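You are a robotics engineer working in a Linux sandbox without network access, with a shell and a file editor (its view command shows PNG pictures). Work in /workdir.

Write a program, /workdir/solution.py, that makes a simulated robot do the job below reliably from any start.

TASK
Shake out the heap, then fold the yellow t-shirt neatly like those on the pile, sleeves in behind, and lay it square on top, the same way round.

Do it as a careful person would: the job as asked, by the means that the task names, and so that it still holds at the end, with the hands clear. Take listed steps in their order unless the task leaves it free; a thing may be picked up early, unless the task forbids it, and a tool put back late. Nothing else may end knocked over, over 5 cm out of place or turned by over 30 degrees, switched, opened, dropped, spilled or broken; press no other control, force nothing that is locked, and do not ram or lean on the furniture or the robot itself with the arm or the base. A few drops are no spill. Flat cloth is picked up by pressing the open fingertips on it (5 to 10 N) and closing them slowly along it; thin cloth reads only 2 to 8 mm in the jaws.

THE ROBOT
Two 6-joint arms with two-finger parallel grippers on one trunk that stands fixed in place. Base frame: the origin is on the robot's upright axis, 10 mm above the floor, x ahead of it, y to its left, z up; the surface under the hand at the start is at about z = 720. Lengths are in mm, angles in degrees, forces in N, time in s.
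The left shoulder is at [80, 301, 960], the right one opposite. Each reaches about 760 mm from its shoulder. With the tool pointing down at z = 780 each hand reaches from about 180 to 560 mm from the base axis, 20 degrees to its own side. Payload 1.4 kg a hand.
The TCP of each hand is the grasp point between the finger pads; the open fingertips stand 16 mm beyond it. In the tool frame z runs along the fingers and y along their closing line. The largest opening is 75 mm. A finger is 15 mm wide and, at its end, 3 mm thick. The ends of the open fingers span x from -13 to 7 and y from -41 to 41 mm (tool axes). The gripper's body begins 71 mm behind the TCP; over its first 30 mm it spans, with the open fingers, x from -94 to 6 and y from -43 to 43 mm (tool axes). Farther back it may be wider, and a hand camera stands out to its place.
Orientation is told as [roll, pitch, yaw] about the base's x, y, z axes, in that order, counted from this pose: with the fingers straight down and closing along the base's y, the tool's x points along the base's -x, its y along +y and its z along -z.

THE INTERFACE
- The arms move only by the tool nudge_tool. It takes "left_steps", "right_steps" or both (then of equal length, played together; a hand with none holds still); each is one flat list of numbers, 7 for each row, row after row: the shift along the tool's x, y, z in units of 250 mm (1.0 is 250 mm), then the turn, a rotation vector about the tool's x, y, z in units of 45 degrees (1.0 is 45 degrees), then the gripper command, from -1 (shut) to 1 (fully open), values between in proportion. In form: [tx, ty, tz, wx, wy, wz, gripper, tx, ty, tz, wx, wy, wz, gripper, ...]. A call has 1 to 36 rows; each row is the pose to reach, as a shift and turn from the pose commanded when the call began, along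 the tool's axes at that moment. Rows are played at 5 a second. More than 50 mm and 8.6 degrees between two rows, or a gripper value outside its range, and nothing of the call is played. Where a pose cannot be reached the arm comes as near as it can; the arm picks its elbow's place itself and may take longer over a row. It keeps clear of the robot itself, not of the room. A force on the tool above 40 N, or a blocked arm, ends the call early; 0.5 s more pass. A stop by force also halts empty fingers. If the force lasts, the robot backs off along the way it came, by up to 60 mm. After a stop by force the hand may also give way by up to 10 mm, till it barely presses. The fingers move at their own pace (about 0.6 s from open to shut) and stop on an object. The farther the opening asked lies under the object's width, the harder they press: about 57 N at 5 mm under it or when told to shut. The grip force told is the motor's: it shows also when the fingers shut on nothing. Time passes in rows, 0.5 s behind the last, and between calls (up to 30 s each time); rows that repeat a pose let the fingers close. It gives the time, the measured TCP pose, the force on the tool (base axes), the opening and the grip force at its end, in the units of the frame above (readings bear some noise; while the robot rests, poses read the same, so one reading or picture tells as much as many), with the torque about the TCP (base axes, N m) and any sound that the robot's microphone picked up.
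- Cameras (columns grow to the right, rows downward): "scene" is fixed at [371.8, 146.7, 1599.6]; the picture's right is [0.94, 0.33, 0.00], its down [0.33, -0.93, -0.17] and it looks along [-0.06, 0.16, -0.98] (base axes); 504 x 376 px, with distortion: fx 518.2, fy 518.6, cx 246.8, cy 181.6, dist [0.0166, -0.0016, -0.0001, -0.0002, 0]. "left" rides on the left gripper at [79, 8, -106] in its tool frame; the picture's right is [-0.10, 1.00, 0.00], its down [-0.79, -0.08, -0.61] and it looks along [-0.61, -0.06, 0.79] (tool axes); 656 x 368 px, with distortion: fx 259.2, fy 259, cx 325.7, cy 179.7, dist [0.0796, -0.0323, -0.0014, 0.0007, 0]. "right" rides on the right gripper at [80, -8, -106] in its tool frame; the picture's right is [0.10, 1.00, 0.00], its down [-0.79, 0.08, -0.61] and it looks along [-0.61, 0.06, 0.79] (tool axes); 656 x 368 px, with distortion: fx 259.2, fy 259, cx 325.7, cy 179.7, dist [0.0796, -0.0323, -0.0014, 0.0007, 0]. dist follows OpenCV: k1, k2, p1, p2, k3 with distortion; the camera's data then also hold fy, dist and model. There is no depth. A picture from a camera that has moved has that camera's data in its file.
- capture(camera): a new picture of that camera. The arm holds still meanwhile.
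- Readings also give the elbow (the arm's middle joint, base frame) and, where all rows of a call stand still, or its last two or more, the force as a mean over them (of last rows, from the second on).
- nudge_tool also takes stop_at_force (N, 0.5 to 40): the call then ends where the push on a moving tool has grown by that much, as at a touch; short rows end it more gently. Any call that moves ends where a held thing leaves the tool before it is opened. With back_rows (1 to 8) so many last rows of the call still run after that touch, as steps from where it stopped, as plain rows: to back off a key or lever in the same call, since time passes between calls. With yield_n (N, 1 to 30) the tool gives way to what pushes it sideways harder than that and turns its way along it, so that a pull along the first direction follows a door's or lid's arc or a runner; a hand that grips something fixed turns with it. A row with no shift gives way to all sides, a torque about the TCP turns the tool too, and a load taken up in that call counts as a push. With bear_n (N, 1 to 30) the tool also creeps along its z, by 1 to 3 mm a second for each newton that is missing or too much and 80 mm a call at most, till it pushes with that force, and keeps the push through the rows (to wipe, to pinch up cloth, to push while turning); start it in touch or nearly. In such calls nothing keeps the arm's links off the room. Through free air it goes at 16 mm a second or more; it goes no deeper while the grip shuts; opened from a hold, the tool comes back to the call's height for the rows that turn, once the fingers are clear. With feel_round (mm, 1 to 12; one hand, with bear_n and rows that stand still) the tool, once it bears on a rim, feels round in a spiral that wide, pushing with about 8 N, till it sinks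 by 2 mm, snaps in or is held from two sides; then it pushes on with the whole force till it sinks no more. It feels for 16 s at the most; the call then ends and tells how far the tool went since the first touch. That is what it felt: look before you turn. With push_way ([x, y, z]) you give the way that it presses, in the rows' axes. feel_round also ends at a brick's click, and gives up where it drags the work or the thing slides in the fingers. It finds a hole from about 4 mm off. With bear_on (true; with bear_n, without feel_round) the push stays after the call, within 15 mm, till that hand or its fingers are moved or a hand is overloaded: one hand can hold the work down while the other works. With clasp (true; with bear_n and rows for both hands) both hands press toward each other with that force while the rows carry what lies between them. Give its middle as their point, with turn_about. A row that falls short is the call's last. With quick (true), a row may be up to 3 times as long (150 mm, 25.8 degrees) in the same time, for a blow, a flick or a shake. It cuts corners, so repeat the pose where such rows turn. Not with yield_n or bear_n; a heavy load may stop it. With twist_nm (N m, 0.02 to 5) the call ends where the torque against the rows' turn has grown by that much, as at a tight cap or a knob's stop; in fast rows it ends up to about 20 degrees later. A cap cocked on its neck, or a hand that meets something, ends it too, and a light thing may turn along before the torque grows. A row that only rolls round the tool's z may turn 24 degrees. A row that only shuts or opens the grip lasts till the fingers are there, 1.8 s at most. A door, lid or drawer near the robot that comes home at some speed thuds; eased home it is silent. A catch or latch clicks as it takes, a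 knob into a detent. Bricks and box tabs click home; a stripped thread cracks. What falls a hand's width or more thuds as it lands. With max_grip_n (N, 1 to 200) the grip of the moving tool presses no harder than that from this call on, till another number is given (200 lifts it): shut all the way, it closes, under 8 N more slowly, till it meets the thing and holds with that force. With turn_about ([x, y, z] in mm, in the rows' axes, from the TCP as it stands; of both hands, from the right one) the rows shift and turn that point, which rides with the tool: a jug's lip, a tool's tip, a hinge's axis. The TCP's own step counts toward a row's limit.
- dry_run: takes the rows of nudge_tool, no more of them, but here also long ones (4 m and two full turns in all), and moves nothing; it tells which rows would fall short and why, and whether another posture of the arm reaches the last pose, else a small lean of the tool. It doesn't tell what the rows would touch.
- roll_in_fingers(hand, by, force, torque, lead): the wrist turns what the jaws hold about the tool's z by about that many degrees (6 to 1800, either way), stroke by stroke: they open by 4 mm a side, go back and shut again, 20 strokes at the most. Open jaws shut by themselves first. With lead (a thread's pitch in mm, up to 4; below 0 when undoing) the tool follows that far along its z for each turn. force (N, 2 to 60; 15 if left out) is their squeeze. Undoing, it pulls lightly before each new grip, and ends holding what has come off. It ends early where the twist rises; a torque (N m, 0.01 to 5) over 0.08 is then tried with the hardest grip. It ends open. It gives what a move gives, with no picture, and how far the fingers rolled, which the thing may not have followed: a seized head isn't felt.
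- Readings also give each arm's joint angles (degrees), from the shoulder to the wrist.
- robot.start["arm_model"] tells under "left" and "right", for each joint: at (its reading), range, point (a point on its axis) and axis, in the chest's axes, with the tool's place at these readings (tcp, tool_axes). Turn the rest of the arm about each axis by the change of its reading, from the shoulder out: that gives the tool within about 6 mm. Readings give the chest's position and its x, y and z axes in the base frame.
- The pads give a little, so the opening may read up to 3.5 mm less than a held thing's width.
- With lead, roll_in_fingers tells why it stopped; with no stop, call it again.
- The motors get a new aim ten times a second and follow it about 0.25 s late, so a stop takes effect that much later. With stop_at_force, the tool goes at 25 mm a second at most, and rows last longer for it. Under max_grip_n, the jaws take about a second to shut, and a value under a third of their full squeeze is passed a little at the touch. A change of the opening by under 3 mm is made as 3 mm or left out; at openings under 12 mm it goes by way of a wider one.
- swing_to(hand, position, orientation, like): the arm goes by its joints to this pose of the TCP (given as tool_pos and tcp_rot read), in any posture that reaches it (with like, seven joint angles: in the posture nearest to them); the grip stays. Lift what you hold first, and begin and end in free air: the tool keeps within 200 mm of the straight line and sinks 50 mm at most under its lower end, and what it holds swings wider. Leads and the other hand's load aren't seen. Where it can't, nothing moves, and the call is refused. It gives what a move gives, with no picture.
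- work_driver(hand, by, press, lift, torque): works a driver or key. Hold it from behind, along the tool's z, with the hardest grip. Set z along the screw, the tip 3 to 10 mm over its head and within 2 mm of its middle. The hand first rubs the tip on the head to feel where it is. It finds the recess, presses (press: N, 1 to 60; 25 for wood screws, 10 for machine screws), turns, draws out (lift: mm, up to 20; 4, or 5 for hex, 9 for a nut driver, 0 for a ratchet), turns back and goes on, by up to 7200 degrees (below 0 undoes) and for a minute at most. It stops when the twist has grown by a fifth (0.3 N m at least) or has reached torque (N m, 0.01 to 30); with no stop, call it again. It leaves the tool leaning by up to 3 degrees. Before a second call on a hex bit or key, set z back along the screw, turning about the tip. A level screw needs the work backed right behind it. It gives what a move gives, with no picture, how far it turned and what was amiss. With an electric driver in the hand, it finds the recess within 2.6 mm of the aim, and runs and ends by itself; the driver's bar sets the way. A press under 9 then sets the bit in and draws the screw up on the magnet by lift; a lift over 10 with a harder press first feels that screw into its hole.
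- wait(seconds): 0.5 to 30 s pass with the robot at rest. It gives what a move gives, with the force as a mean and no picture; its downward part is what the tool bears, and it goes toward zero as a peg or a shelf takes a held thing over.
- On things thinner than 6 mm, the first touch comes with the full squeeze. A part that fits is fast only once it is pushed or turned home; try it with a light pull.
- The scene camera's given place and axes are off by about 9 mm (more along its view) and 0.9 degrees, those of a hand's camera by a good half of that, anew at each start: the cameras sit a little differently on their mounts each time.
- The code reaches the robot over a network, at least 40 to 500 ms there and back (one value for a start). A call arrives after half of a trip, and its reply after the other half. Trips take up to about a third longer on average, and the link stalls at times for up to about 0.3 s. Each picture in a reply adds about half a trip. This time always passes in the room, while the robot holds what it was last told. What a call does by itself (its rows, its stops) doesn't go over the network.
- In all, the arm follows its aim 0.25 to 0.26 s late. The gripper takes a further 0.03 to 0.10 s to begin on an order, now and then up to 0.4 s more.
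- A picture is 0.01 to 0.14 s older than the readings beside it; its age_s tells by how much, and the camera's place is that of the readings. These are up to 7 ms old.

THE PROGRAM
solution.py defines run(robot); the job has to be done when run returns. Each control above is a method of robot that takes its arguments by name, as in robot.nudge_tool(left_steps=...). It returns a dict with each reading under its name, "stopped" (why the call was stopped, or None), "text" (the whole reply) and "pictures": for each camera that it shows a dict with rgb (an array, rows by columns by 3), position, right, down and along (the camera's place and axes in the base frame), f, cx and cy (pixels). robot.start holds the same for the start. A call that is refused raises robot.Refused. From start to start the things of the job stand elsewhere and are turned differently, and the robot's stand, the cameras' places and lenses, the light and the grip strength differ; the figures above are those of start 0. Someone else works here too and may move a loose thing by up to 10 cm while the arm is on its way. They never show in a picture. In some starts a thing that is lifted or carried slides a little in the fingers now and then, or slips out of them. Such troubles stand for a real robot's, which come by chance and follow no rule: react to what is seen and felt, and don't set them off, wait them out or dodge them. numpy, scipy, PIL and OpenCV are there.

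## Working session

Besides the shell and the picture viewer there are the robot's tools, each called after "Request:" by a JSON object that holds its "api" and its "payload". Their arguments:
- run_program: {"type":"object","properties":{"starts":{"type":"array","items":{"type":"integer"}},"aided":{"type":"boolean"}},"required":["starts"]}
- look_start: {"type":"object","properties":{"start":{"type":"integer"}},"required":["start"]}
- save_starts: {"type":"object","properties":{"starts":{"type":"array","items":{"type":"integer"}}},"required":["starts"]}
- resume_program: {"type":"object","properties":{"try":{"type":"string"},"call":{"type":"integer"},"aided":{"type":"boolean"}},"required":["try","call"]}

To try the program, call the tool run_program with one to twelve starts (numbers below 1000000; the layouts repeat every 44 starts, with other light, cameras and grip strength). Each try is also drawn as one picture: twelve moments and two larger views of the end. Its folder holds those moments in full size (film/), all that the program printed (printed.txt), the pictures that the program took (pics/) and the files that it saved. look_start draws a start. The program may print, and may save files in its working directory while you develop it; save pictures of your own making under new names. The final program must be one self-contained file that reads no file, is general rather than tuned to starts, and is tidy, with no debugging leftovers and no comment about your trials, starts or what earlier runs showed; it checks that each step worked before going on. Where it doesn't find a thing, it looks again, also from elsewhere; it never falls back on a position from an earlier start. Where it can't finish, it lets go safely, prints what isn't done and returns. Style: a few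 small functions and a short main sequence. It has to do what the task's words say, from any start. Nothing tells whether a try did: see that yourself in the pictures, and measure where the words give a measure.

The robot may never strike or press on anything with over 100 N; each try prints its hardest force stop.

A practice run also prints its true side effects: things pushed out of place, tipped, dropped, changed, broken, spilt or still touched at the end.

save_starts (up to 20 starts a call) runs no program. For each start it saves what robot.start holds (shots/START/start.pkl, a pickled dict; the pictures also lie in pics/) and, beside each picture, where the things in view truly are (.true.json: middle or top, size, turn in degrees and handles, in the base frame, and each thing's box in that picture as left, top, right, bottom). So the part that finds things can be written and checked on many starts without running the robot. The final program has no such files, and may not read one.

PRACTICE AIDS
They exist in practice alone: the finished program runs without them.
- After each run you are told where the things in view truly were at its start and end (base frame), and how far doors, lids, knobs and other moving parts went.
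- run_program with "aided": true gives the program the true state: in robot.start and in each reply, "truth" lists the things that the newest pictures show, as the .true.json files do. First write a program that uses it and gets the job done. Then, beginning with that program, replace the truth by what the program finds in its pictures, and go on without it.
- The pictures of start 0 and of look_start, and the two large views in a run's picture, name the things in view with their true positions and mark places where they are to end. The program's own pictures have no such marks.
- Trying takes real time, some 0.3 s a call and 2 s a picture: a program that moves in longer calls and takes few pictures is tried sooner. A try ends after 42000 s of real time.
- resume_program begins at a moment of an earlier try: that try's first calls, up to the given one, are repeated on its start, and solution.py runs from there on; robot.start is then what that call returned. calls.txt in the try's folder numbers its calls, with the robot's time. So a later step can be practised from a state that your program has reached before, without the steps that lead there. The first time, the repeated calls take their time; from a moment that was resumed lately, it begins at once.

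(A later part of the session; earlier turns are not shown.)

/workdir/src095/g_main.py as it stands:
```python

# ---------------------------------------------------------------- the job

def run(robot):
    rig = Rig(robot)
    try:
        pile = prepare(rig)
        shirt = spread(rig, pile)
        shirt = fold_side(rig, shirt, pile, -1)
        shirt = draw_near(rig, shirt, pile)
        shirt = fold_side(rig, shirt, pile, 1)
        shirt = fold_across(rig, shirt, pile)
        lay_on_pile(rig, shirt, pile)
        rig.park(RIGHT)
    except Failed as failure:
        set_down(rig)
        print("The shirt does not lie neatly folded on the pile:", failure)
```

```bash
cd /workdir && cat src/f_fold.py src/g_main.py; cat dev/main.py; cat dev/mk2.sh; ls dev
```

```text
# ---------------------------------------------------------------- folding

def outermost(shirt, place, side, first, last):
    """Where to take hold of the spread shirt's side edge, between two distances from its collar."""
    along = place.local(shirt.points)[:, 0]
    return shirt.farthest(place.direction + 90 * side, 17, (along > first) & (along < last))


def turn_in(rig, place, start, end, high, low, lean, roll):
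    """Take the edge of the cloth and lay it over sideways, in an arc so high and ending so low."""
    side = np.sign(place.local(start)[1])
    inward = -side * place.axes[1]
    last = dict(at=end + 45 * inward, h=low, yaw=place.direction, lean=lean, spin=0, grip=0, press=0)
    roll = next((r for r in range(roll, 0, -5) if rig.reaches(LEFT, dict(last, roll=side * r))), 0)
    print('turn in', start, place.local(start), place.local(end), roll)  # DEV
    pinch(rig, {LEFT: dict(at=start, h=110, inward=bearing(inward), yaw=place.direction, lean=lean, roll=-8 * side)}, 44, 3, 10, 1.0)
    carry(rig, {LEFT: [dict(at=start + (end - start) * (1 - heading(t)[0]) / 2, h=8 + (low - 4) * t / 180 + high * heading(t)[1],
                            roll=side * min(roll, t / 3)) for t in range(30, 181, 30)]}, step=30)
    rig.move({LEFT: [dict(at=end + 3 * inward, h=low, grip=16, rows=3), dict(at=end + 40 * inward, h=low + 12, rows=3), dict(h=110)]})


def fold_side(rig, shirt, side):
    """Fold a side and its sleeve onto the back, narrower at the hem, which is to lie hidden."""
    place, _ = shirt.as_spread(right_half=HALF_STRIP if side > 0 else HALF_SHIRT)
    print('place', place.middle, place.direction, _)  # DEV
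    for band, u, v, narrower, arc in (((360, 370), 365, 154, 3, (50, 16, 18, 40)), (SLEEVE_BAND, 110, 220, 2, (75, 22, 0, 40))):
        for _ in range(4):
            start = outermost(shirt, place, side, *band)
            out = side * place.local(start)[1]
            if out < 105:
                break
            try:
                turn_in(rig, place, start, place.at(u, side * (rig.pile.size[1] - narrower - min(v, out + 55))), *arc)
            except Failed as failure:
                print("trying again:", failure)
                set_down(rig)
            shirt = find_shirt(rig, place.at(210, 0), 6)
        else:
            raise Failed("a side of the shirt does not stay folded")
    return shirt


def draw_near(rig, shirt):
    """Swing the half folded shirt, one end after the other, to where both hands reach it."""
    for _ in range(6):
        place, _ = shirt.as_spread(right_half=HALF_STRIP)
        collar, hem = place.at(10, 0), place.at(415, 0)
        print('near', collar.round(), hem.round(), round(_, 2))  # DEV
        if hem[1] > max(STRIP_Y + 35, collar[1] - 40) or hem[0] < HEM_X - 22:
            start, end, pivot = place.at(315, -45), hem, collar
        elif collar[1] > STRIP_Y + 15:
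            start, end, pivot = place.at(110, -45), collar, hem
        else:
            return shirt
        rise = np.degrees(np.arcsin(np.clip((STRIP_Y - pivot[1]) / length(end - pivot), -0.7, 0.7)))
        turn = np.sign(end[0] - pivot[0]) * rise - place.direction
        farther = max(HEM_X - collar[0] - 405 * heading(rise)[0], 0) * (end is hem)
        swing(rig, start, pivot + length(start - pivot) * heading(bearing(start - pivot) + turn) + [farther, 0], pivot, place.direction)
        shirt = find_shirt(rig, (collar + hem) / 2 - [0, 80], 6)
    raise Failed("the shirt could not be drawn near")


def astride(box, span, way):
    """Waypoints for the hands at both sides of a box, leaning toward each other, from (u, h, lean, flip).

    flip turns what they hold forward over its end.
    """
    return {hand: [dict(at=box.at(u, side * span / 2), h=h, yaw=box.direction - 90 * side, lean=lean, roll=0,
                        spin=90 + side * flip) for u, h, lean, flip in way] for hand, side in SIDES.items()}


def take_shoulders(rig, shirt, strip):
    """Take both shoulders of the strip; gives the distance of the hands at which they hold it taut."""
    along, across = strip.local(shirt.points).T
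    grips, bite = {}, 26
    for hand, side in SIDES.items():
        u = along[side * across > 40].min() + 35
        edge = side_edges(shirt, strip, u)[hand]
        point, = astride(strip, 2 * (abs(edge) - bite), [(u, 130, 14, 0)])[hand]
        grips[hand] = dict(point, inward=point["yaw"])
    pinch(rig, grips, 2 * bite + 8, 3.2, 10, 1.4)
    return length(grips[LEFT]["at"] - grips[RIGHT]["at"]) + 14


def flat_part(rig, line, width):
    """The middle line of the part of the strip that still lies flat, and how far along it the left hand sees cloth."""
    view = rig.close_view(LEFT, 8, rig.state[LEFT]["at"] - (0, 15), rig.state[LEFT]["at"] + (150, 90), 1.0)
    edge = line.local(view.xy[:, :-3][view.cloth[:, :-3] & ~view.cloth[:, 1:-2] & view.seen[:, 3:]])
    if len(edge) < 20:
        raise Failed("the hem is not where it should be")
    fit = least_squares(lambda x: np.polyval(x, edge[:, 0]) - edge[:, 1], [0, np.percentile(edge[:, 1], 75)],
                        bounds=([-0.2, -300], [0.2, 300]), loss="cauchy", f_scale=2)
    end = edge[abs(fit.fun) < 6, 0].max()
    slope = 0.7 * fit.x[0]
    print('flat', round(end), round(np.polyval(fit.x, end) - width / 2), round(bearing((1, fit.x[0]))))  # DEV
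    return Box(line.at(0, np.polyval(fit.x, end) - slope * end - width / 2), line.direction + bearing((1, slope))), end


def fold_across(rig, shirt):
    """Roll the shoulders over onto the hem, low so that the sleeves stay in, drawing the strip nearer between the rolls."""
    def rolled(box, way):
        return astride(box, span, [(u, h, 45, 180) for u, h in way])

    strip = shirt.box(0)
    width = np.ptp(list(side_edges(shirt, strip, strip.size[0] / 2 - 40).values())) + 14
    span = take_shoulders(rig, shirt, strip)
    flat = line = Box(strip.at(284 - strip.middle[0], 0), strip.direction)
    carry(rig, astride(line, span, [(-12, 20, 32, 0), (-6, 32, 34, 40), (8, 42, 38, 90), (30, 44, 45, 140), (52, 44, 45, 180)]), step=22)
    for way in ([(135, 42), (145, 22)], [(25, 55), (120, 55), (143, 40), (148, 22)]):
        carry(rig, rolled(flat, way), step=22)
        snap(rig, 'roll')  # DEV
        back = np.clip(258 - flat_part(rig, line, width)[1], 6, 100)
        rig.move({hand: [dict(h=5, press=4.5, rows=4), point, {}, dict(h=30, press=0, rows=2)]
                  for hand, (point,) in rolled(line, [(back, 5)]).items()}, step=18)
        snap(rig, 'roll')  # DEV
        flat, hem = flat_part(rig, line, width)
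    last = hem + 34
    carry(rig, rolled(flat, [(back + 10, 65), (last - 25, 78), (last + 5, 45), (last, 12)]), step=22)
    draw_away(rig, flat, 20)
    rig.park(RIGHT)


def draw_away(rig, box, opening):
    """Open both hands and draw them off to the sides of a box, which flattens the edges that they held."""
    with suppress(Failed):
        rig.move({hand: [dict(at=rig.state[hand]["at"] + side * out * box.axes[1], h=rig.state[hand]["h"] + up, grip=opening, rows=4)
                         for out, up in ((3, -7), (55, 5), (58, 70))] for hand, side in SIDES.items()})


def at_side(box, u, v, h, tilt, lean=0, **more):
    """A waypoint at a box's side, the jaws closing across it and their tips tilted toward its middle line."""
    return dict(at=box.at(u, v), h=h, yaw=box.direction, lean=lean, roll=-np.sign(v) * tilt, **more)


def side_edges(garment, box, u):
    along, across = box.local(garment.points).T
    return {LEFT: across[abs(along - u) < 8].max(), RIGHT: across[abs(along - u) < 8].min()}


def seen_edge(rig, hand, box, u, edge):
    """A side edge as the hand that hovers over it sees it."""
    view = rig.close_view(hand, 14, box.at(u, edge) - 45, box.at(u, edge) + 45, 1.0)
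    along, across = box.local(view.xy[~view.cloth]).T
    beyond = SIDES[hand] * (across[abs(along - u) < 4] - edge)
    beyond = beyond[abs(beyond) < 20]
    print('edge', hand, beyond.min() if len(beyond) else None); glimpse(rig, view, hand, box.at(u, edge), box.at(u, edge + SIDES[hand] * min(beyond, default=0)))  # DEV
    return edge + SIDES[hand] * min(beyond, default=0)


def scoop(rig, box, u, edges):
    """Take side edges through all their layers: one finger pins the cloth while the other slides under it."""
    def stance(edge, grip, **more):
        tilt = np.degrees(np.arcsin(14 / max(grip, 27)))
        return at_side(box, u, edge - np.sign(edge) * (bite + grip * (0.3 - heading(tilt)[0] / 2)), tilt=tilt, grip=grip, **more)

    bite = max((edges[LEFT] - edges[RIGHT]) / 2 - V('span', 60, 66), 30)
    rig.move({hand: [READY[hand], stance(edge, OPEN, h=130), dict(h=55), {}] for hand, edge in edges.items()}, quick=True)
    edges = {hand: seen_edge(rig, hand, box, u, edge) for hand, edge in edges.items()}
    for bite in (bite, bite + 8):
        rig.move({hand: [stance(edge, OPEN, h=40, rows=3), dict(h=12), dict(h=1, rows=2), dict(press=5, rows=3),
                         *[stance(edge, grip, h=1, rows=2) for grip in (55, 38, 25, 14, 0, 0)], dict(h=12, press=0)]
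                  for hand, edge in edges.items()})
        print('scoop', round(bite), *[rig.reading[hand + "_gripper_width"] for hand in edges])  # DEV
        edges = {hand: edge for hand, edge in edges.items() if not rig.holds(hand, 6.0)}
        if not edges:
            return
    raise Failed("not all layers were caught")


def check_neat(shirt, pile, direction):
    """The box of a folded shirt that points roughly in this direction, if it is like those on the pile."""
    box = shirt.box(direction)
    along, across = (box.local(shirt.points) - box.local(shirt.mark)).T
    plain = (shirt.depth > 14) & (np.hypot(along - 10, across) > 58) & (along < 55)
    print('neat', (box.size - pile.size).round(), box.local(shirt.mark).round(), (abs(box.local(shirt.outline)) - box.size / 2).max(0).round(), round(along[abs(across) < 12].max(initial=0)), np.percentile(shirt.view.shade(shirt.points[plain]), 97).round(2))  # DEV
    if (abs(box.size - pile.size - (4, 10)) > (22, 16)).any():
        raise Failed("the folded shirt is not of the pile's size")
    if not box.covers(shirt.outline, np.array([20, 14])).all():
        raise Failed("something sticks out of the folded shirt")
    if not shirt.shows_print(box) or abs(box.local(shirt.mark)[1]) > 20 or along[abs(across) < 12].max() < 90:
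        raise Failed("the collar does not show in the middle")
    if np.percentile(shirt.view.shade(shirt.points[plain]), 97) > 0.15:
        raise Failed("the folded shirt is not smooth")
    return box


def take_packet(rig):
    """Take the folded shirt at both sides, through shoulders and hem; gives its box and its whole length."""
    shirt = find_shirt(rig, np.array([350, STRIP_Y]), 18)
    packet = check_neat(shirt, rig.pile, 0)
    rig.park(LEFT)
    find_pile(rig, rig.pile.middle, rig.pile.top, packet)
    tips = packet.local(shirt.points)[:, 0].max()
    scoop(rig, packet, tips - 92, side_edges(shirt, packet, tips - 92))
    return packet, tips + packet.size[0] / 2


def lay_on_pile(rig, packet, whole):
    """Let the packet hang from the hands, and lay it on the pile from the fold on, drawing it out smooth."""
    def way(box, points):
        return {hand: [at_side(box, u, v + SIDES[hand] * 6, h, 40, lean) for u, h, lean in points] for hand, v in held.items()}

    held = {hand: packet.local(rig.state[hand]["at"])[1] for hand in HANDS}
    u, top, lean = packet.local(rig.state[LEFT]["at"])[0], rig.pile.top, 25
    hang = u + packet.size[0] / 2
    carry(rig, way(packet, [(u, 50, 0), (u - 25, 130, lean), (u - 50, top + hang + 45, lean)]), step=22)
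    goal = Box(rig.pile.at(-whole / 2, -3), rig.pile.direction - 1.5)
    first = max(10, *[205 - goal.at(0, v)[0] for v in held.values()])
    while first < hang and not rig.reaches(RIGHT, *way(goal, [(first, top + hang + up, lean) for up in (-10, 45)])[RIGHT]):
        first += 4
    carry(rig, way(goal, [(first, top + hang + 45, lean)]), step=25)
    carry(rig, way(goal, [(first, top + hang + 15, lean)] * 5))
    snap(rig, 'over')  # DEV
    descent = [(max(hang * ahead, first), top + 28 + (hang - 35) * high, lean * high)
               for ahead, high in ((0.1, 1), (0.4, 0.82), (0.68, 0.58), (0.9, 0.28), (1.06, 0))]
    carry(rig, way(goal, descent + [(hang + 2, top + 12, 0)]), step=15)
    draw_away(rig, goal, 40)
    rig.park(LEFT)


def pat(rig):
    """Press the puffs out of the pile's top with the open fingers."""
    pile = rig.pile
    for u, v in product((50, 5, -40, -80), (-40, 40)):
        over = dict(at=pile.at(u, v), h=pile.top + 65, yaw=pile.direction, lean=0, roll=0, spin=0, grip=OPEN, press=0)
        with suppress(Failed):
            rig.move({RIGHT: [over]}, quick=True)
            rig.move({RIGHT: [dict(h=pile.top + 8, rows=4), dict(press=5, rows=3), dict(over, rows=3)]})


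def check_stacked(rig):
    """Make sure that the shirt lies neat and square on the pile; else lift it off again."""
    pile = rig.pile
    shirt = survey(rig, RIGHT, pile.middle, pile.top + 20)
    b = shirt.box(pile.direction); print('END', pile.local(b.middle), round(b.direction - pile.direction)); rig.robot.shirt and truth_in(rig)  # DEV
    try:
        box = check_neat(shirt, pile, pile.direction)
        if length(box.middle - pile.middle) > 15 or abs(box.direction - pile.direction) > 8:
            raise Failed("the shirt does not lie square on the pile")
    except Failed:
        pinch(rig, {RIGHT: grip_at(RIGHT, pile.at(-10, 0), pile.direction, 0, 150)}, 26, 2, floor=pile.top + 8)
        carry(rig, {RIGHT: [dict(h=430, lean=40)]})
        raise


# ---------------------------------------------------------------- the job

def fold_and_stack(rig):
    stage(rig, 'spread')  # DEV
    shirt = spread(rig)
    stage(rig, 'right')  # DEV
    shirt = fold_side(rig, shirt, -1)
    shirt = draw_near(rig, shirt)
    stage(rig, 'sides')  # DEV
    shirt = fold_side(rig, shirt, 1)
    stage(rig, 'across'); print('BOX', shirt.box(0).size.round())  # DEV
    fold_across(rig, shirt)
    stage(rig, 'across')  # DEV
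    lay_on_pile(rig, *persist(rig, 2, take_packet))
    stage(rig, 'end')  # DEV
    pat(rig)
    check_stacked(rig)


def run(robot):
    rig = Rig(robot)
    try:
        persist(rig, 3, prepare)
        persist(rig, 6, fold_and_stack)
    except Failed as failure:
        print("The shirt does not lie neatly folded on the pile:", failure)
    set_down(rig)
def main(robot, limit=2700):
    SEED[0] = str(robot.start['right_tool_pos']); LIMIT[0] = limit
    real_run(robot); rig = robot.rig
    inspect(rig, RIGHT, rig.pile.middle, 'end'); rig.park(RIGHT)
#!/bin/bash
cd /workdir; (cat src/[a-y]_*.py dev/hooks.py -) > solution.py; python3 -m py_compile solution.py
rm -rf dev/tickets; mkdir -m 777 dev/tickets
balls.npy
cal2.py
cal3.py
cal4.py
calcheck.py
caldata.pkl
caldata2.pkl
calfit.py
chain.py
colfit.py
fake.py
film.py
flaps.py
grid.py
handover.py
hem.py
hooks.py
l2.sh
last.sh
ld.py
lib.py
main.py
mk.sh
mk2.sh
mont.py
neat.py
nth.py
pinches.py
seq.py
show.py
show.sh
src.py
stereo.py
sub.py
sum.sh
tickets
tops.py
tp.py
truth.py
tv.py
vis.py
```

```bash
cd /workdir && cat dev/hooks.py; tail -22 solution.py; tail -25 runs/097_start52/log.txt | cut -c1-220; cat dev/sum.sh; cat dev/seq.py dev/neat.py dev/ld.py
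```

```text
# ======== DEV HOOKS
import builtins, json, pickle, time, traceback, glob
np.set_printoptions(suppress=True, precision=1, linewidth=200)
def print(*a):
    with open('log.txt', 'a') as f: builtins.print(*a, file=f)
class Spy:
    def __init__(s, robot, n=0):
        s.r = robot; s.start = robot.start; s.Refused = robot.Refused; s.n = n; s.t0 = time.time(); s.shirt = None; s.pile = None; s.rig = None; s.t = 0
    def __getattr__(s, name):
        def call(**kw):
            s.n += 1
            r = getattr(s.r, name)(**kw)
            for t in r.get('truth', []):
                if name == 'capture' and t['name'] == 'yellow t-shirt': s.shirt = t; s.own = np.array(t['own_corners'] + [t['neck']])
                if t['name'].startswith('folded') and (s.pile is None or t['centre'][2] >= s.pile['centre'][2] - 5): s.pile = t
            if name == 'nudge_tool' and s.rig:
                rig = s.rig; rig.reading = r; o = f"[{s.n} t={r['time_s']:.0f} w={time.time()-s.t0:.0f}]"
                for a in HANDS:
                    if a + '_steps' in kw:
                        p, R = rig.true_pose(a)
                        o += f" {a[0].upper()} {(p-[0,0,rig.table]).round().astype(int)} l{np.degrees(np.arctan2(-R[2,0],-R[2,2])):.0f} e{(rig.read_pose(a)[0]-rig.command[a][0]).round().astype(int)} g{r[a+'_gripper_width']}"
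                print(o, r['stopped'] or '', *[l for l in r['text'].split('\n') if 'out of reach' in l or 'sound' in l])
            return r
        return call
_look = Rig.picture
def save(rig, p, name):
    s = rig.robot; f = f'{s.n:03d}_{name}'
    cv2.imwrite(f + '.png', p['rgb'][:, :, ::-1])
    d = {k: v for k, v in p.items() if k not in ('rgb', 'free')}
    if 'place' in p: d.update(position=p['place'], right=p['axes'][:, 0], down=p['axes'][:, 1], along=p['axes'][:, 2]); pickle.dump(dict(p, zt=rig.table, shirt=s.shirt, pile=s.pile), open(f + '.pkl', 'wb'))
    json.dump({**{k: (v.tolist() if isinstance(v, np.ndarray) else v) for k, v in d.items()}, 'shirt': s.shirt, 'zt': float(rig.table)}, open(f + '.json', 'w'))
def look(self, hand, **where):
    p = _look(self, hand, **where); save(self, p, TAG[0] + '_' + hand); return p
Rig.picture = look
TAG = ['cal']
def snap(rig, name='f'):
    save(rig, rig.robot.capture(camera='scene')['pictures']['scene'], name + '_scene')
    s = rig.robot
    if s.shirt: print(f'[{s.n}] own', s.own.astype(int).tolist(), 'open', s.shirt['lies_open'], 'top', round(s.shirt['top_z'] - rig.table))
def checkpoint(rig, name):
    s = rig.robot; rig.ph = rig.pile.top; pickle.dump({k: v for k, v in vars(rig).items() if k not in ('robot', 'pile')}, open(f'rig{s.n}.pk', 'wb')); print('CHECKPOINT', name, s.n)
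    if name == 'spread' and time.time() - s.t0 > LIMIT[0]: raise TimeUp
def resume(robot, run, n):
    rig = Rig.__new__(Rig); vars(rig).update(pickle.load(open(f'/workdir/runs/{run}/rig{n}.pk', 'rb'))); rig.pile = Box(*rig.pb, rig.ph); rig.robot = robot; robot.n = n; robot.rig = rig; [v.setdefault('spin', 0) for v in rig.state.values()]; return rig
_init = Rig.__init__
def init(self, robot): robot.rig = self; _init(self, robot)
Rig.__init__ = init
real_run = run
class TimeUp(Exception): pass
LIMIT = [1e9]
def stage(rig, name):
    checkpoint(rig, name); TAG[0] = name
def glimpse(rig, view, hand, *points):
    im = cv2.resize(view.rgb.astype(np.uint8), None, fx=view.cell, fy=view.cell)
    for p, c in zip(points, ((0, 0, 255), (255, 0, 0))): cv2.circle(im, tuple((p - view.low + (view.cell - 1) / 2).round().astype(int)[::-1].tolist()), 1, c, -1)
    cv2.imwrite(f'{rig.robot.n:03d}_{hand[0]}.glimpse.png', im[::-1, ::-1, ::-1])
def run(robot):
    try: main(Spy(robot))
    except Exception: print(traceback.format_exc()); builtins.print('CRASH')
_survey = survey
def survey(rig, hand, near, height, ignore=None):
    return keep(rig, _survey(rig, hand, near, height, ignore))
def keep(rig, g, **more):
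    s = rig.robot
    v = g.view; im = v.rgb.astype(np.uint8)
    pickle.dump(dict(rgb=im, seen=v.seen, known=v.known, patch=g.patch, low=v.low, cell=v.cell, shirt=s.shirt, pile=s.pile, **more), open(f'{s.n:03d}_{TAG[0]}.top', 'wb'))
    print(f'[{s.n}] survey {TAG[0]} area {g.area:.0f} print {v.printed(g.patch)[1]:.3f}', (s.own[:, :2].astype(int).tolist(), s.shirt['lies_open'], round(s.shirt['top_z'] - rig.table)) if s.shirt else '')
    return g
def hands(rig, which=HANDS):
    for a in which: im = rig.robot.capture(camera=a)['pictures'][a]['rgb'][70:270, 200:460, ::-1]; cv2.imwrite(f'{rig.robot.n:03d}_{a[0]}.hand.png', im)
def corners(b): return [b.at(i * b.size[0] / 2, j * b.size[1] / 2) for i, j in ((-1, -1), (-1, 1), (1, 1), (1, -1))]
def variant(first):
    import os
    return max(int(d[:3]) for d in os.listdir('/workdir/runs') if os.path.exists(f'/workdir/runs/{d}/film.png')) + 1 - first
def truth_in(rig):
    s, p = rig.robot.shirt, rig.robot.pile; b = Box(p['centre'][:2], p['yaw'] + 90)
    print('TRUE corners', b.local(np.array(s['corners'])[:, :2]).astype(int).tolist(), 'own', np.c_[b.local(rig.robot.own[:, :2]), rig.robot.own[:, 2] - p['foot_top_z'][1]].astype(int).tolist(), 'top', s['top_z'] - p['foot_top_z'][1], s['lies_open'])
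import zlib
CHOSEN = {}; SEED = ['']
def ticket(name):
    import os
    for k in range(99):
        try: os.mkdir(f'/workdir/dev/tickets/{name}{k}'); return k
        except FileExistsError: pass
        except OSError: return zlib.crc32((name + SEED[0]).encode())
def V(name, *options):
    if name not in CHOSEN:
        k, n = ticket(name), len(options)
        CHOSEN[name] = options[np.random.default_rng(zlib.crc32(f'{name}{k // n}'.encode())).permutation(n)[k % n]]; print('VAR', name, CHOSEN[name])
    return CHOSEN[name]
def inspect(rig, hand, near, name):
    side = -1 if hand == LEFT else 1; d = bearing(near - ARM_BASE[hand]); P = []; old = TAG[0]; TAG[0] = 'x'
    turn = dict(yaw=d + 85 * side, lean=-16, roll=-28 * side)
    for r, k in ((370, 5), (320, 8), (260, 5), (340, 17), (330, -3)):
        tip = np.append(ARM_BASE[hand] + r * heading(d - side * k), 435) - tool_axes(**turn) @ LENS
        with suppress(Failed): P.append(rig.look(hand, at=tip[:2], h=tip[2], **turn))
    pickle.dump(dict(P=P, zt=rig.table, near=near, pb=rig.pb, ph=rig.ph), open(f'{rig.robot.n:03d}_{name}.stereo', 'wb')); TAG[0] = old
    if name not in CHOSEN:
        k, n = ticket(name), len(options)
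        CHOSEN[name] = options[np.random.default_rng(zlib.crc32(f'{name}{k // n}'.encode())).permutation(n)[k % n]]; print('VAR', name, CHOSEN[name])
    return CHOSEN[name]
def inspect(rig, hand, near, name):
    side = -1 if hand == LEFT else 1; d = bearing(near - ARM_BASE[hand]); P = []; old = TAG[0]; TAG[0] = 'x'
    turn = dict(yaw=d + 85 * side, lean=-16, roll=-28 * side)
    for r, k in ((370, 5), (320, 8), (260, 5), (340, 17), (330, -3)):
        tip = np.append(ARM_BASE[hand] + r * heading(d - side * k), 435) - tool_axes(**turn) @ LENS
        with suppress(Failed): P.append(rig.look(hand, at=tip[:2], h=tip[2], **turn))
    pickle.dump(dict(P=P, zt=rig.table, near=near, pb=rig.pb, ph=rig.ph), open(f'{rig.robot.n:03d}_{name}.stereo', 'wb')); TAG[0] = old
def main(robot, limit=3300):
    SEED[0] = str(robot.start['right_tool_pos']); LIMIT[0] = limit
    real_run(robot); rig = robot.rig
    inspect(rig, RIGHT, rig.pile.middle, 'end'); rig.park(RIGHT)
    global check_neat
    print('FORCED')
    def check_neat(*a): raise Failed('forced')
    TAG[0] = 'back'; LIMIT[0] = 4000
    with suppress(Failed): check_stacked(rig)
    snap(rig, 'back'); set_down(rig); TAG[0] = 'again'
    spread(rig)
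[313 t=476 w=2522] L [402 522 346] l-18 e[-2  2 -1] g74.9 
[315 t=478 w=2524] L [440 151 349] l-18 e[-1 -1  3] g74.9 
[317 t=481 w=2526] L [314 617 346] l-18 e[-5  1 -1] g74.9 
[319 t=483 w=2528] L [373  35 344] l-17 e[-3 -6 -2] g74.9 
[321 t=486 w=2530] L [278 646 344] l-18 e[ 0  0 -2] g74.9 
[323 t=489 w=2532] L [279 -45 343] l-18 e[-2 -1 -4] g74.9 
[325 t=490 w=2533] L [199 -82 346] l-18 e[ 0  2 -1] g74.9 
Traceback (most recent call last):
  File "solution.py", line 1209, in run
    try: main(Spy(robot))
         ~~~~^^^^^^^^^^^^
  File "solution.py", line 1259, in main
    spread(rig)
    ~~~~~~^^^^^
  File "solution.py", line 866, in spread
    shirt = find_shirt(rig, near)
  File "solution.py", line 546, in find_shirt
    return survey(rig, LEFT, near, height, rig.pile)
  File "solution.py", line 1213, in survey
    return keep(rig, _survey(rig, hand, near, height, ignore))
                     ~~~~~~~^^^^^^^^^^^^^^^^^^^^^^^^^^^^^^^^^
  File "solution.py", line 542, in survey
    raise Failed("the garment could not be seen whole")
<run_path>.Failed: the garment could not be seen whole

#!/bin/bash
cd /workdir; date +%d-%H:%M; for d in $(ls -d runs/$1* | sort -t t -k3 -n); do echo "${d#runs/}: $(grep -h -E "${2:-^spread|CHECK|BOX|END|Failed|afresh|Error}" $d/log.txt | grep -v raise | sed -e 's/CHECKPOINT //' -e 's/<run_path>.//' -e 's/^VAR //' | cut -c1-${W:-70} | tr -s ' ' | tr '\n' ';')"; done
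# seq.py run tags starts ncols k [box]: one row per start
import sys,glob,pickle,cv2,numpy as np; sys.path.insert(0,'/workdir/dev')
from show import draw; from mont import mont
run,tags,starts,n,k=sys.argv[1:6]; n=int(n); box=[float(v) for v in sys.argv[6:10]] or (180,720,100,740)
ims=[];lab=[]
for s in starts.split(','):
    fs=sorted(sum([glob.glob(f'/workdir/runs/{run}_start{s}/*_{t}.top') for t in tags.split(',')],[])); fs=fs[:n] if n>0 else fs[n:]
    for f in fs:
        t=pickle.load(open(f,'rb')); b=box
        if len(box)<4:
            i,j=np.nonzero(t['patch']); c=t['low']+t['cell']*np.array([i.min()+i.max(),j.min()+j.max()])/2; b=[c[0]-box[0],c[0]+box[0],c[1]-box[-1],c[1]+box[-1]]
        ims.append(draw(t,b,float(k))); lab.append(f'{s} '+f.split('/')[-1][:3])
    for _ in range(abs(n)-len(fs)): ims.append(np.zeros((8,8,3),np.uint8)); lab.append('')
W=max(i.shape[1] for i in ims)
cv2.imwrite('/workdir/view/a.png',mont(ims,abs(n)*max(1,1400//(W*abs(n))),lab))
# neat.py runs tag ncols : packets with their measures
import sys,re,glob; exec(open('/workdir/dev/ld.py').read())
ims=[];lab=[]
for d in sum([sorted(glob.glob(f'/workdir/runs/{r}_*')) for r in sys.argv[1].split(',')],[]):
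    fs=sorted(glob.glob(f'{d}/*_{sys.argv[2]}.top'),key=lambda f:int(f.split('/')[-1].split('_')[0]))
    if not fs: continue
    pb=pickle.load(open(sorted(glob.glob(d+'/rig*.pk'))[-1],'rb'))['pb']; pile=Box(*pb)
    t,g=load(fs[-1]); b=g.box(pile.direction if sys.argv[2] in('end','lay') else 0)
    out=(abs(b.local(g.outline))-b.size/2).max(0); m=b.local(g.mark); al,ac=b.local(g.points).T
    neck=al[abs(ac-m[1])<12].max()-m[0]; tips=[al[(s*(ac-m[1])>30)].max()-m[0] for s in (1,-1)]
    inner=g.points[(g.depth>14)&(length(g.points-b.at(m[0]+10,m[1]))>58)&(al<m[0]+55)]
    sh=np.percentile((g.view.shade if hasattr(g.view,'shade') else g.shade)(inner),97)
    k=1.45; uu,vv=np.meshgrid(np.arange(135,-135,-k),np.arange(125,-125,-k),indexing='ij'); f=pile if sys.argv[2] in('end','lay') else b
    P=(f.middle+uu[...,None]*f.axes[0]+vv[...,None]*f.axes[1]-g.view.low)/2
    im=cv2.remap(t['rgb'],P[...,::-1].astype(np.float32),None,cv2.INTER_CUBIC)[...,::-1].copy()
    im=cv2.copyMakeBorder(im,0,26,0,0,0)
    cv2.putText(im,'sz %d %d out %d %d f%.2f'%(*(b.size-pile.size),*out,g.area/b.size.prod()),(1,im.shape[0]-16),0,.36,(255,255,255))
    cv2.putText(im,'m %d %d n%d t%d %d s%.2f'%(*m,neck,*tips,sh),(1,im.shape[0]-4),0,.34,(255,255,255))
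    ims.append(im); lab.append(d.split('/')[-1].replace('_start','/'))
cv2.imwrite('/workdir/view/a.png',mont(ims,int(sys.argv[3]),lab))
import sys; sys.path.insert(0,'/workdir/dev')
exec(open('/workdir/dev/src.py').read())
from show import draw; from mont import mont
def load(f):
    t=pickle.load(open(f,'rb')); v=TopView([],730); v.rgb=t['rgb'].astype(np.float32); v.seen=t['seen']; v.known=t.get('known',v.seen); return t,Garment(v,t['patch'])
```

```bash
cd /workdir && grep ^TRUE runs/097_*/log.txt | cut -c1-200; python3 dev/neat.py 097 end 5
```

```text
runs/097_start103/log.txt:TRUE corners [[-99, -112], [96, -92], [90, 82], [-109, 75]] own [[46, 17, 9], [44, -25, 9], [36, 36, 21], [-16, 8, 8], [86, -17, 2]] top 33.0 0.28
runs/097_start103/log.txt:TRUE corners [[-99, -112], [96, -92], [90, 82], [-109, 75]] own [[46, 17, 9], [44, -25, 9], [36, 36, 21], [-16, 8, 8], [86, -17, 2]] top 33.0 0.28
runs/097_start104/log.txt:TRUE corners [[-112, 81], [-101, -107], [93, -93], [91, 83]] own [[50, 9, 10], [41, -12, 9], [21, 24, 18], [-26, 22, 9], [95, -5, 3]] top 31.0 0.29
runs/097_start104/log.txt:TRUE corners [[-112, 81], [-101, -107], [93, -93], [91, 83]] own [[50, 9, 10], [41, -12, 9], [21, 24, 18], [-26, 22, 9], [95, -5, 3]] top 31.0 0.29
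runs/097_start105/log.txt:TRUE corners [[-107, 74], [-101, -100], [102, -89], [89, 78]] own [[66, 28, 9], [40, -60, 13], [26, 23, 21], [-27, 18, 13], [107, -12, 1]] top 31.0 0.29
runs/097_start105/log.txt:TRUE corners [[-107, 74], [-101, -100], [102, -89], [89, 78]] own [[66, 28, 9], [40, -60, 13], [26, 23, 21], [-27, 18, 13], [107, -12, 1]] top 31.0 0.29
runs/097_start46/log.txt:TRUE corners [[-106, -95], [100, -88], [100, 76], [-106, 91]] own [[46, 16, 12], [38, -15, 8], [4, 44, 25], [-24, 16, 7], [101, -22, 1]] top 35.0 0.28
runs/097_start46/log.txt:TRUE corners [[-106, -95], [100, -88], [100, 76], [-106, 91]] own [[46, 16, 12], [38, -15, 8], [4, 44, 25], [-24, 16, 7], [101, -22, 1]] top 35.0 0.28
runs/097_start52/log.txt:TRUE corners [[-113, 103], [-126, -71], [98, -75], [94, 87]] own [[49, 39, 11], [16, -11, 10], [18, 50, 27], [-30, 44, 20], [94, -10, 2]] top 35.0 0.29
runs/097_start52/log.txt:TRUE corners [[-113, 103], [-126, -71], [98, -75], [94, 87]] own [[49, 39, 11], [16, -11, 10], [18, 50, 27], [-30, 44, 20], [94, -10, 2]] top 35.0 0.29
runs/097_start53/log.txt:TRUE corners [[-111, -121], [106, -76], [89, 75], [-109, 78]] own [[46, 4, 11], [13, -29, 9], [9, 31, 21], [-17, 8, 9], [91, -23, 2]] top 31.0 0.29
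runs/097_start53/log.txt:TRUE corners [[-111, -121], [106, -76], [89, 75], [-109, 78]] own [[46, 4, 11], [13, -29, 9], [9, 31, 21], [-17, 8, 9], [91, -23, 2]] top 31.0 0.29
runs/097_start57/log.txt:TRUE corners [[-116, -95], [93, -93], [98, 81], [-113, 83]] own [[55, 25, 9], [47, -31, 9], [15, 20, 14], [-38, 32, 9], [102, -17, 1]] top 30.0 0.3
runs/097_start57/log.txt:TRUE corners [[-116, -95], [93, -93], [98, 81], [-113, 83]] own [[55, 25, 9], [47, -31, 9], [15, 20, 14], [-38, 32, 9], [102, -17, 1]] top 30.0 0.3
runs/097_start58/log.txt:TRUE corners [[-106, 82], [-113, -102], [102, -85], [96, 73]] own [[59, 9, 10], [28, -21, 8], [11, 34, 20], [-30, 19, 10], [99, -11, 1]] top 31.0 0.28
runs/097_start58/log.txt:TRUE corners [[-106, 82], [-113, -102], [102, -85], [96, 73]] own [[59, 9, 10], [28, -21, 8], [11, 34, 20], [-30, 19, 10], [99, -11, 1]] top 31.0 0.28
runs/097_start91/log.txt:TRUE corners [[-106, 82], [-100, -102], [111, -71], [91, 86]] own [[62, 15, 9], [41, -20, 8], [26, 34, 23], [-17, 0, 8], [100, -17, 1]] top 34.0 0.29
runs/097_start91/log.txt:TRUE corners [[-106, 82], [-100, -102], [111, -71], [91, 86]] own [[62, 15, 9], [41, -20, 8], [26, 34, 23], [-17, 0, 8], [100, -17, 1]] top 34.0 0.29
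runs/097_start93/log.txt:TRUE corners [[-111, 85], [-105, -104], [91, -85], [93, 80]] own [[46, 27, 14], [16, -16, 11], [8, 25, 25], [-24, 31, 8], [95, -6, 1]] top 32.0 0.29
runs/097_start93/log.txt:TRUE corners [[-111, 85], [-105, -104], [91, -85], [93, 80]] own [[46, 27, 14], [16, -16, 11], [8, 25, 25], [-24, 31, 8], [95, -6, 1]] top 32.0 0.29
```

View /workdir/view/a.png

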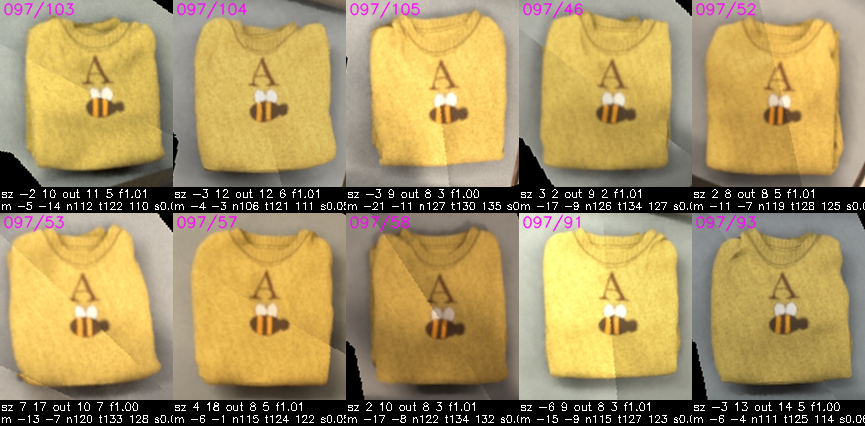

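```bash
cd /workdir && for s in 56 99; do echo == $s; grep -E 'VAR|afresh|again:|^spread|^seam|^ends|^span|^flap|^laid|CHECKPOINT (right|sides|across)' runs/097_start$s/log.txt | cut -c1-150 | tr '\n' ';'; echo; done; python3 dev/seq.py 097 spread,right 56,99 12 3.2
```

```text
== 56
ends [350. 268.] [542. 378.] True;ends [346. 234.] [534. 382.] True;span 460;span 460;laid off [ 43. -20.] -9 642.0;laid off [11. -7.] -8 644.0;flap left 67 [369.3 469.1];flap right 75 [349. 276.];ends [278. 220.] [308. 610.] True;span 460;span 438;ends [486. 346.] [280. 576.] False;ends [342. 210.] [486. 652.] False;span 460;ends [550. 376.] [266. 706.] False;ends [342. 200.] [442. 522.] False;span 377;ends [270. 262.] [524. 506.] False;span 460;ends [238. 324.] [580. 558.] False;starting afresh: left hand out of reach, approached as far as the arm can;ends [238. 326.] [580. 558.] False;starting afresh: left hand out of reach, approached as far as the arm can;ends [236. 328.] [580. 558.] False;starting afresh: left hand out of reach, approached as far as the arm can;ends [236. 328.] [580. 556.] False;starting afresh: left hand out of reach, approached as far as the arm can;trying again: right hand out of reach, approached as far as the arm can;ends [236. 328.] [580. 556.] False;starting afresh: left hand out of reach, approached as far as the arm can;ends [236. 328.] [580. 558.] False;span 460;laid off [ 62. -82.] 4 701.0;laid off [ 63. -81.] 3 701.0;laid off [ 65. -89.] 1 707.0;laid off [ 62. -89.] 1 706.0;laid off [ 63. -82.] 3 701.0;laid off [ 63. -81.] 3 700.0;laid off [ 63. -82.] 3 702.0;laid off [ 63. -81.] 3 701.0;laid off [ 63. -81.] 3 700.0;laid off [ 63. -82.] 3 702.0;laid off [ 64. -87.] 2 705.0;laid off [ 65. -91.] 0 708.0;laid off [ 65. -90.] 1 708.0;laid off [ 65. -90.] 1 707.0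;laid off [ 64. -85.] 2 704.0;laid off [ 63. -81.] 3 700.0;laid off [ 64. -88.] 1 706.0;laid off [ 65. -92.] 0 709.0;laid off [ 63. -80.] 3 700.0;laid off [ 63. -84.] 3 703.0;laid off [ 62. -89.] 1 707.0;laid off [ 64. -88.] 1 707.0;
== 99
ends [302. 256.] [490. 370.] True;span 460;laid off [10. -4.] 0 662.0;flap left 92 [368.1 477.9];flap right 98 [372.9 283.8];spread [228. 454.] 3 [416, 386];ends [376. 252.] [320. 680.] True;span 460;span 460;laid off [ 11. -20.] -3 670.0;laid off [ 0. -3.] -4 658.0;flap left 88 [384.5 471.6];flap right 91 [375.6 277.8];ends [252. 148.] [266. 596.] True;span 460;span 460;laid off [18.  4.] 2 650.0;flap left 85 [346.6 472.7];flap right 88 [355.1 278.9];spread [226. 443.] 4 [430, 394];ends [358. 222.] [332. 668.] True;span 460;span 460;laid off [ 17. -15.] -1 667.0;flap left 90 [361.9 487.7];flap right 96 [364.3 293.6];ends [228. 156.] [276. 604.] True;span 460;span 460;
```

View /workdir/view/a.png

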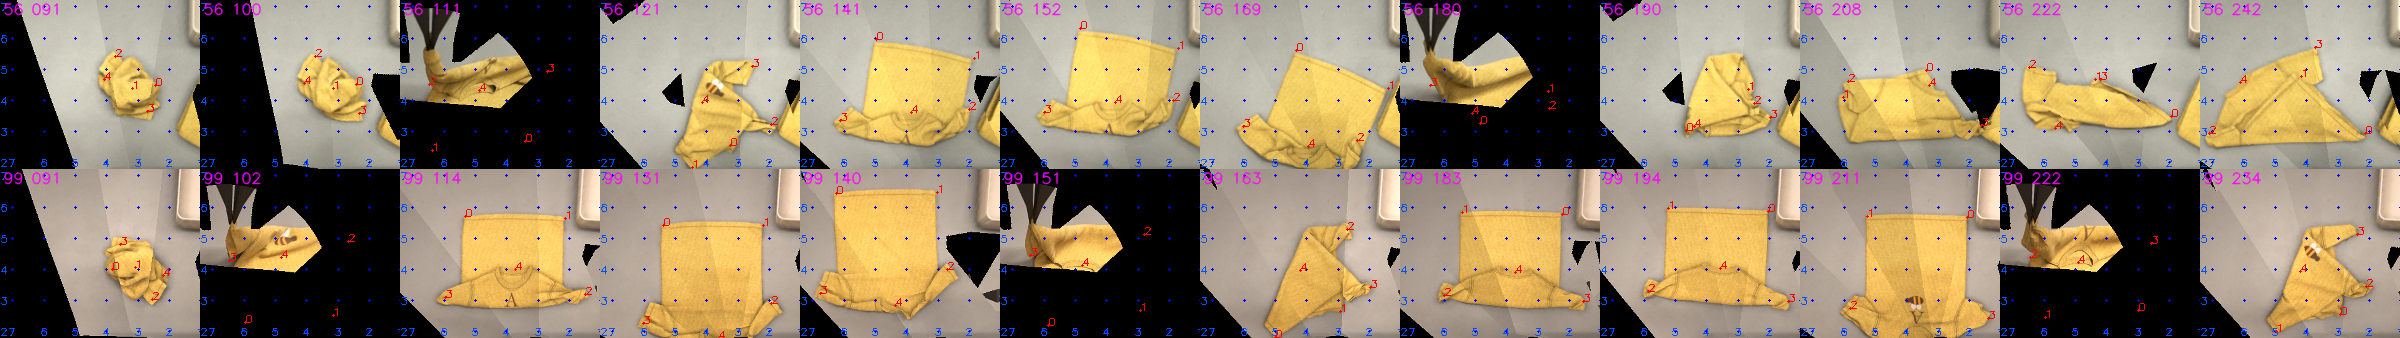

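```bash
cd /workdir && cat dev/flaps.py; grep -n "behind_seam" src/*.py; grep -E '^fit' runs/097_start{99,56,46}/log.txt | cut -c1-330; grep -A8 -E '^flap right' runs/097_start99/log.txt | cut -c1-150 | head -22
```

```text
import sys,re; exec(open('/workdir/dev/ld.py').read())
import glob
ims=[[],[]];lab=[]
for d in sum([sorted(glob.glob(f'/workdir/runs/{r}'+('' if 'start' in r else '*'))) for r in sys.argv[1].split(',')],[]):
    L=open(d+'/log.txt').read().split('\n')
    for i,l in enumerate(L):
        if l.startswith('flap left'):
            n=int([x for x in L[:i] if x.startswith('CHECKPOINT')][-1].split()[-1]); t,g=load(f'{d}/{n:03d}_spread.top')
            P=[np.array(re.findall(r'[-\d.]+',x.split('[')[1]),float) for x in L[i:i+3] if x.startswith('flap')]
            for p in P: cv2.circle(t['rgb'],tuple(((p-t['low'])/t['cell']).round().astype(int)[::-1].tolist()),1,(0,0,255),-1)
            y=(P[0][1]+P[1][1])/2; ims[0].append(draw(t,[250,450,y-250,y+249.9],1.35))
            nx=[f for f in sorted(glob.glob(d+'/*_spread.top')) if int(f.split('/')[-1][:3])>n]
            ims[1].append(draw(load(nx[0])[0],[130,400,y-250,y+249.9],1.35) if nx else ims[0][-1])
            gs=[re.findall(r' g([\d.]+)',x) for x in L[i+2:i+8] if ' g' in x]
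            lab.append(d.split('/')[-1].replace('_start','/')+' '+' '.join('/'.join(x) for x in gs[1:4] if float(x[0])<15))
A=[np.vstack([a,b[:,:a.shape[1]]]) for a,b in zip(*ims)]
cv2.imwrite('/workdir/view/a.png',mont(A,int(sys.argv[2]),lab))
src/e_spread.py:222:def behind_seam(rig, hand, grip):
runs/097_start99/log.txt:fit 0.76 [ 0.  -0.2 -0.3  1.2  0.2  0.9  3.4  2.5 -1.8  0.3  0.  -0.  -5.9  1.4  2.8] [ 0.  -0.1  0.3 -1.5  1.1  3.4 -3.4 -2.5  1.8 -0.3 -0.2 -0.1 -4.7  7.1  1.4] [271.4 -91.  776.6]
runs/097_start56/log.txt:fit 0.62 [  0.   -0.    0.3   1.8   0.1   0.4   5.1   4.3   2.   -0.2   0.5   0.    5.9  -1.3 -14.8] [ 0.  -0.1 -0.5  0.1  0.8 -2.6 -5.1 -4.3 -2.   0.2  0.1 -0.   7.8  3.5  1.7] [323.8  74.7 768. ]
runs/097_start46/log.txt:fit 0.94 [-0.  -0.1  0.1 -1.2  0.5  2.  -7.3  4.1 -0.4  0.1 -0.3 -0.  -4.8 -0.6 -0.2] [-0.  -0.3 -0.   2.1  1.3  0.2  7.3 -4.1  0.4  0.   0.6 -0.   0.8  0.2 -3.7] [ 302.3 -132.6  763.4]
flap right 98 [372.9 283.8]
[115 t=155 w=430] L [370 481  51] l25 e[2 3 1] g26.5 R [371 283  57] l42 e[-2 -1  5] g25.8 
[116 t=160 w=472] L [367 477  12] l25 e[-1 -1 -4] g2.5 R [374 284  15] l42 e[ 1  0 -4] g1.5 
[119 t=164 w=518] L [188 481  16] l16 e[ 0 -4  2] g2.5 R [189 284  23] l41 e[1 5 5] g1.5 
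[120 t=167 w=538] L [278 485 136] l24 e[0 0 0] g25.0 R [280 277 129] l35 e[ 2 -2 -7] g25.5 
[121 t=170 w=540] R [ 290 -478  239] l10 e[ 0  2 -3] g75.0 
[122 t=172 w=541] L [470 277 350] l-18 e[ 2 -7  4] g75.0 
[124 t=174 w=542] L [455 411 345] l-18 e[ 1  0 -2] g75.0 
[126 t=175 w=544] L [311 623 350] l-18 e[-2  2  3] g75.0 
--
flap right 91 [375.6 277.8]
[195 t=303 w=1390] L [385 472  53] l25 e[1 0 3] g25.5 R [374 280  55] l41 e[-2  2  3] g26.0 
[196 t=307 w=1428] L [382 469  13] l25 e[-3 -2 -3] g2.2 R [374 280  16] l41 e[-2  3 -3] g2.0 
[199 t=311 w=1473] L [201 486  15] l17 e[ 1 -3  1] g2.0 R [192 288  21] l39 e[4 5 4] g2.0 
[200 t=314 w=1496] L [290 487 136] l24 e[ 0 -2  1] g25.2 R [279 283 128] l36 e[ 1 -1 -8] g25.0 
[201 t=317 w=1498] R [ 293 -480  243] l10 e[3 0 1] g74.5 
[202 t=319 w=1499] L [468 261 340] l-18 e[ 0 -5 -6] g75.0 
[204 t=321 w=1500] L [459 397 346] l-18 e[1 4 0] g75.0 
[206 t=323 w=1502] L [323 613 341] l-18 e[-4  4 -6] g75.0 
--
flap right 88 [355.1 278.9]
[257 t=419 w=2146] L [348 473  51] l25 e[1 0 1] g25.5 R [355 278  49] l39 e[ 0 -1 -3] g26.0 
```

```bash
cd /workdir && grep -B6 -A3 'afresh' runs/097_start56/log.txt | cut -c1-260 | head -24; echo; grep -A6 'laid off \[ 62. -82' runs/097_start56/log.txt | cut -c1-200;  grep -B4 -A1 'blocked' runs/097_start103/log.txt | cut -c1-300 | head -12;  grep -B4 'afresh' runs/097_start57/log.txt | cut -c1-300 | head -6
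```

```text
[293 t=477 w=2493] L [450 179 347] l-18 e[-2 -4  1] g74.6 
[295 t=478 w=2495] L [469 312 345] l-18 e[ 0  2 -2] g74.6 
[296] survey spread area 101752 print 0.000 ([[338, 566], [324, 606], [598, 546], [229, 351], [457, 326]], 0.67, 28)
CHECKPOINT spread 296
ends [238. 324.] [580. 558.] False
[297 t=482 w=2498] L [563 543 163] l24 e[-17 -15 115] g27.8 R [239 310 163] l43 e[  1 -13 111] g28.4  left hand out of reach, approached as far as the arm can: row 9 (row 9: the arm would meet the other arm; short by 21.0 mm and 2.0 degrees) right hand out of 
starting afresh: left hand out of reach, approached as far as the arm can
[300 t=486 w=2500] L [565 543 168] l25 e[2 0 1] g50.4 R [239 311 171] l42 e[0 0 1] g50.2 
[301 t=487 w=2501] L [231 643 221] l10 e[ 1  3 -1] g74.4 
[302 t=490 w=2503] R [ 293 -480  240] l10 e[ 3  0 -1] g75.0 
--
[308 t=497 w=2507] L [275 648 345] l-18 e[-3  2 -2] g74.4 
[310 t=499 w=2509] L [468 269 345] l-18 e[ 0 -2 -1] g74.4 
[311] survey spread area 101176 print 0.000 ([[338, 566], [324, 606], [598, 546], [229, 351], [457, 326]], 0.67, 28)
CHECKPOINT spread 311
ends [238. 326.] [580. 558.] False
[312 t=502 w=2512] L [573 550 160] l25 e[ -7  -9 112] g28.0 R [242 303 159] l42 e[  4 -23 108] g28.4  left hand out of reach, approached as far as the arm can: row 9 (row 9: the arm would meet the other arm; short by 13.0 mm and 1.0 degrees) right hand out of 
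starting afresh: left hand out of reach, approached as far as the arm can
[315 t=506 w=2513] L [574 549 164] l25 e[ 1  0 -1] g49.6 R [242 302 166] l42 e[0 0 0] g50.2 
[316 t=508 w=2514] L [230 642 221] l10 e[ 0  2 -1] g74.8 
[317 t=511 w=2516] R [ 291 -482  240] l10 e[ 1 -2 -1] g75.0 
--
[323 t=517 w=2520] L [276 649 347] l-18 e[-2  3  0] g74.8 
[325 t=519 w=2522] L [470 271 345] l-18 e[ 2  1 -1] g74.8 

laid off [ 62. -82.] 4 701.0
[406 t=631 w=2790] L [428 391  61] l0 e[0 0 6] g75.0 
[407 t=635 w=2804] L [490 298 101] l-0 e[ 0 -1  1] g75.0 
[408 t=636 w=2805] R [ 291 -482  242] l10 e[ 1 -2  0] g74.8 
[409 t=639 w=2806] L [412 510 347] l-18 e[ 2 -2  1] g75.0 
[411 t=641 w=2808] L [460 392 352] l-18 e[ 2 -1  6] g75.0 
[413 t=643 w=2809] L [277 647 353] l-18 e[-1  1  6] g75.0 
[339 t=503 w=2628] L [434 135 345] l-18 e[-1 -2 -2] g74.9 
[340] survey again area 38772 print 0.238 ([[369, 308], [239, 287], [408, 174], [363, 311], [459, 251]], 0.26, 82)
CHECKPOINT spread 340
ends [232. 280.] [492. 188.] True
[341 t=506 w=2631] L [478 279 167] l17 e[-12  93 118] g27.7 R [251 205 177] l26 e[ 19 -75 127] g28.4 stopped in row 10 (left hand): the arm was blocked (arm near the other arm); the commanded pose is now the measured one left hand out of reach, approached as far as the arm can: row 9 (row 9: the arm
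starting afresh: stopped in row 10 (left hand): the arm was blocked (arm near the other arm); the commanded pose is now the measured one
[344 t=509 w=2633] L [477 280 168] l17 e[-1  0 -2] g50.0 R [251 205 183] l26 e[0 0 2] g50.0 
--
[350 t=518 w=2639] L [432 136 345] l-18 e[-2 -1 -1] g74.9 
[351] survey again area 38752 print 0.238 ([[369, 308], [239, 287], [408, 174], [363, 311], [459, 251]], 0.26, 82)
CHECKPOINT spread 351
ends [232. 280.] [492. 188.] True
ends [256. 278.] [462. 238.] True
[320 t=500 w=2670] L [455 234  45] l20 e[-7 -4 -4] g28.3 R [258 279  46] l31 e[ 2  1 -4] g27.8 
[321 t=504 w=2734] L [460 238  14] l20 e[-2  0 -1] g3.9 R [254 277  12] l30 e[-2 -1 -4] g1.9 
[322 t=505 w=2751] L [462 240  96] l32 e[  48 -162 -346] g3.9 R [255 277  92] l34 e[-164   94 -343] g1.9  left hand out of reach, approached as far as the arm can: row 3 (row 3: the arm would meet the other arm; short by 26.0 mm and 4.0 degrees) right hand out of reach, approached as far as the arm 
starting afresh: left hand out of reach, approached as far as the arm can
--
```

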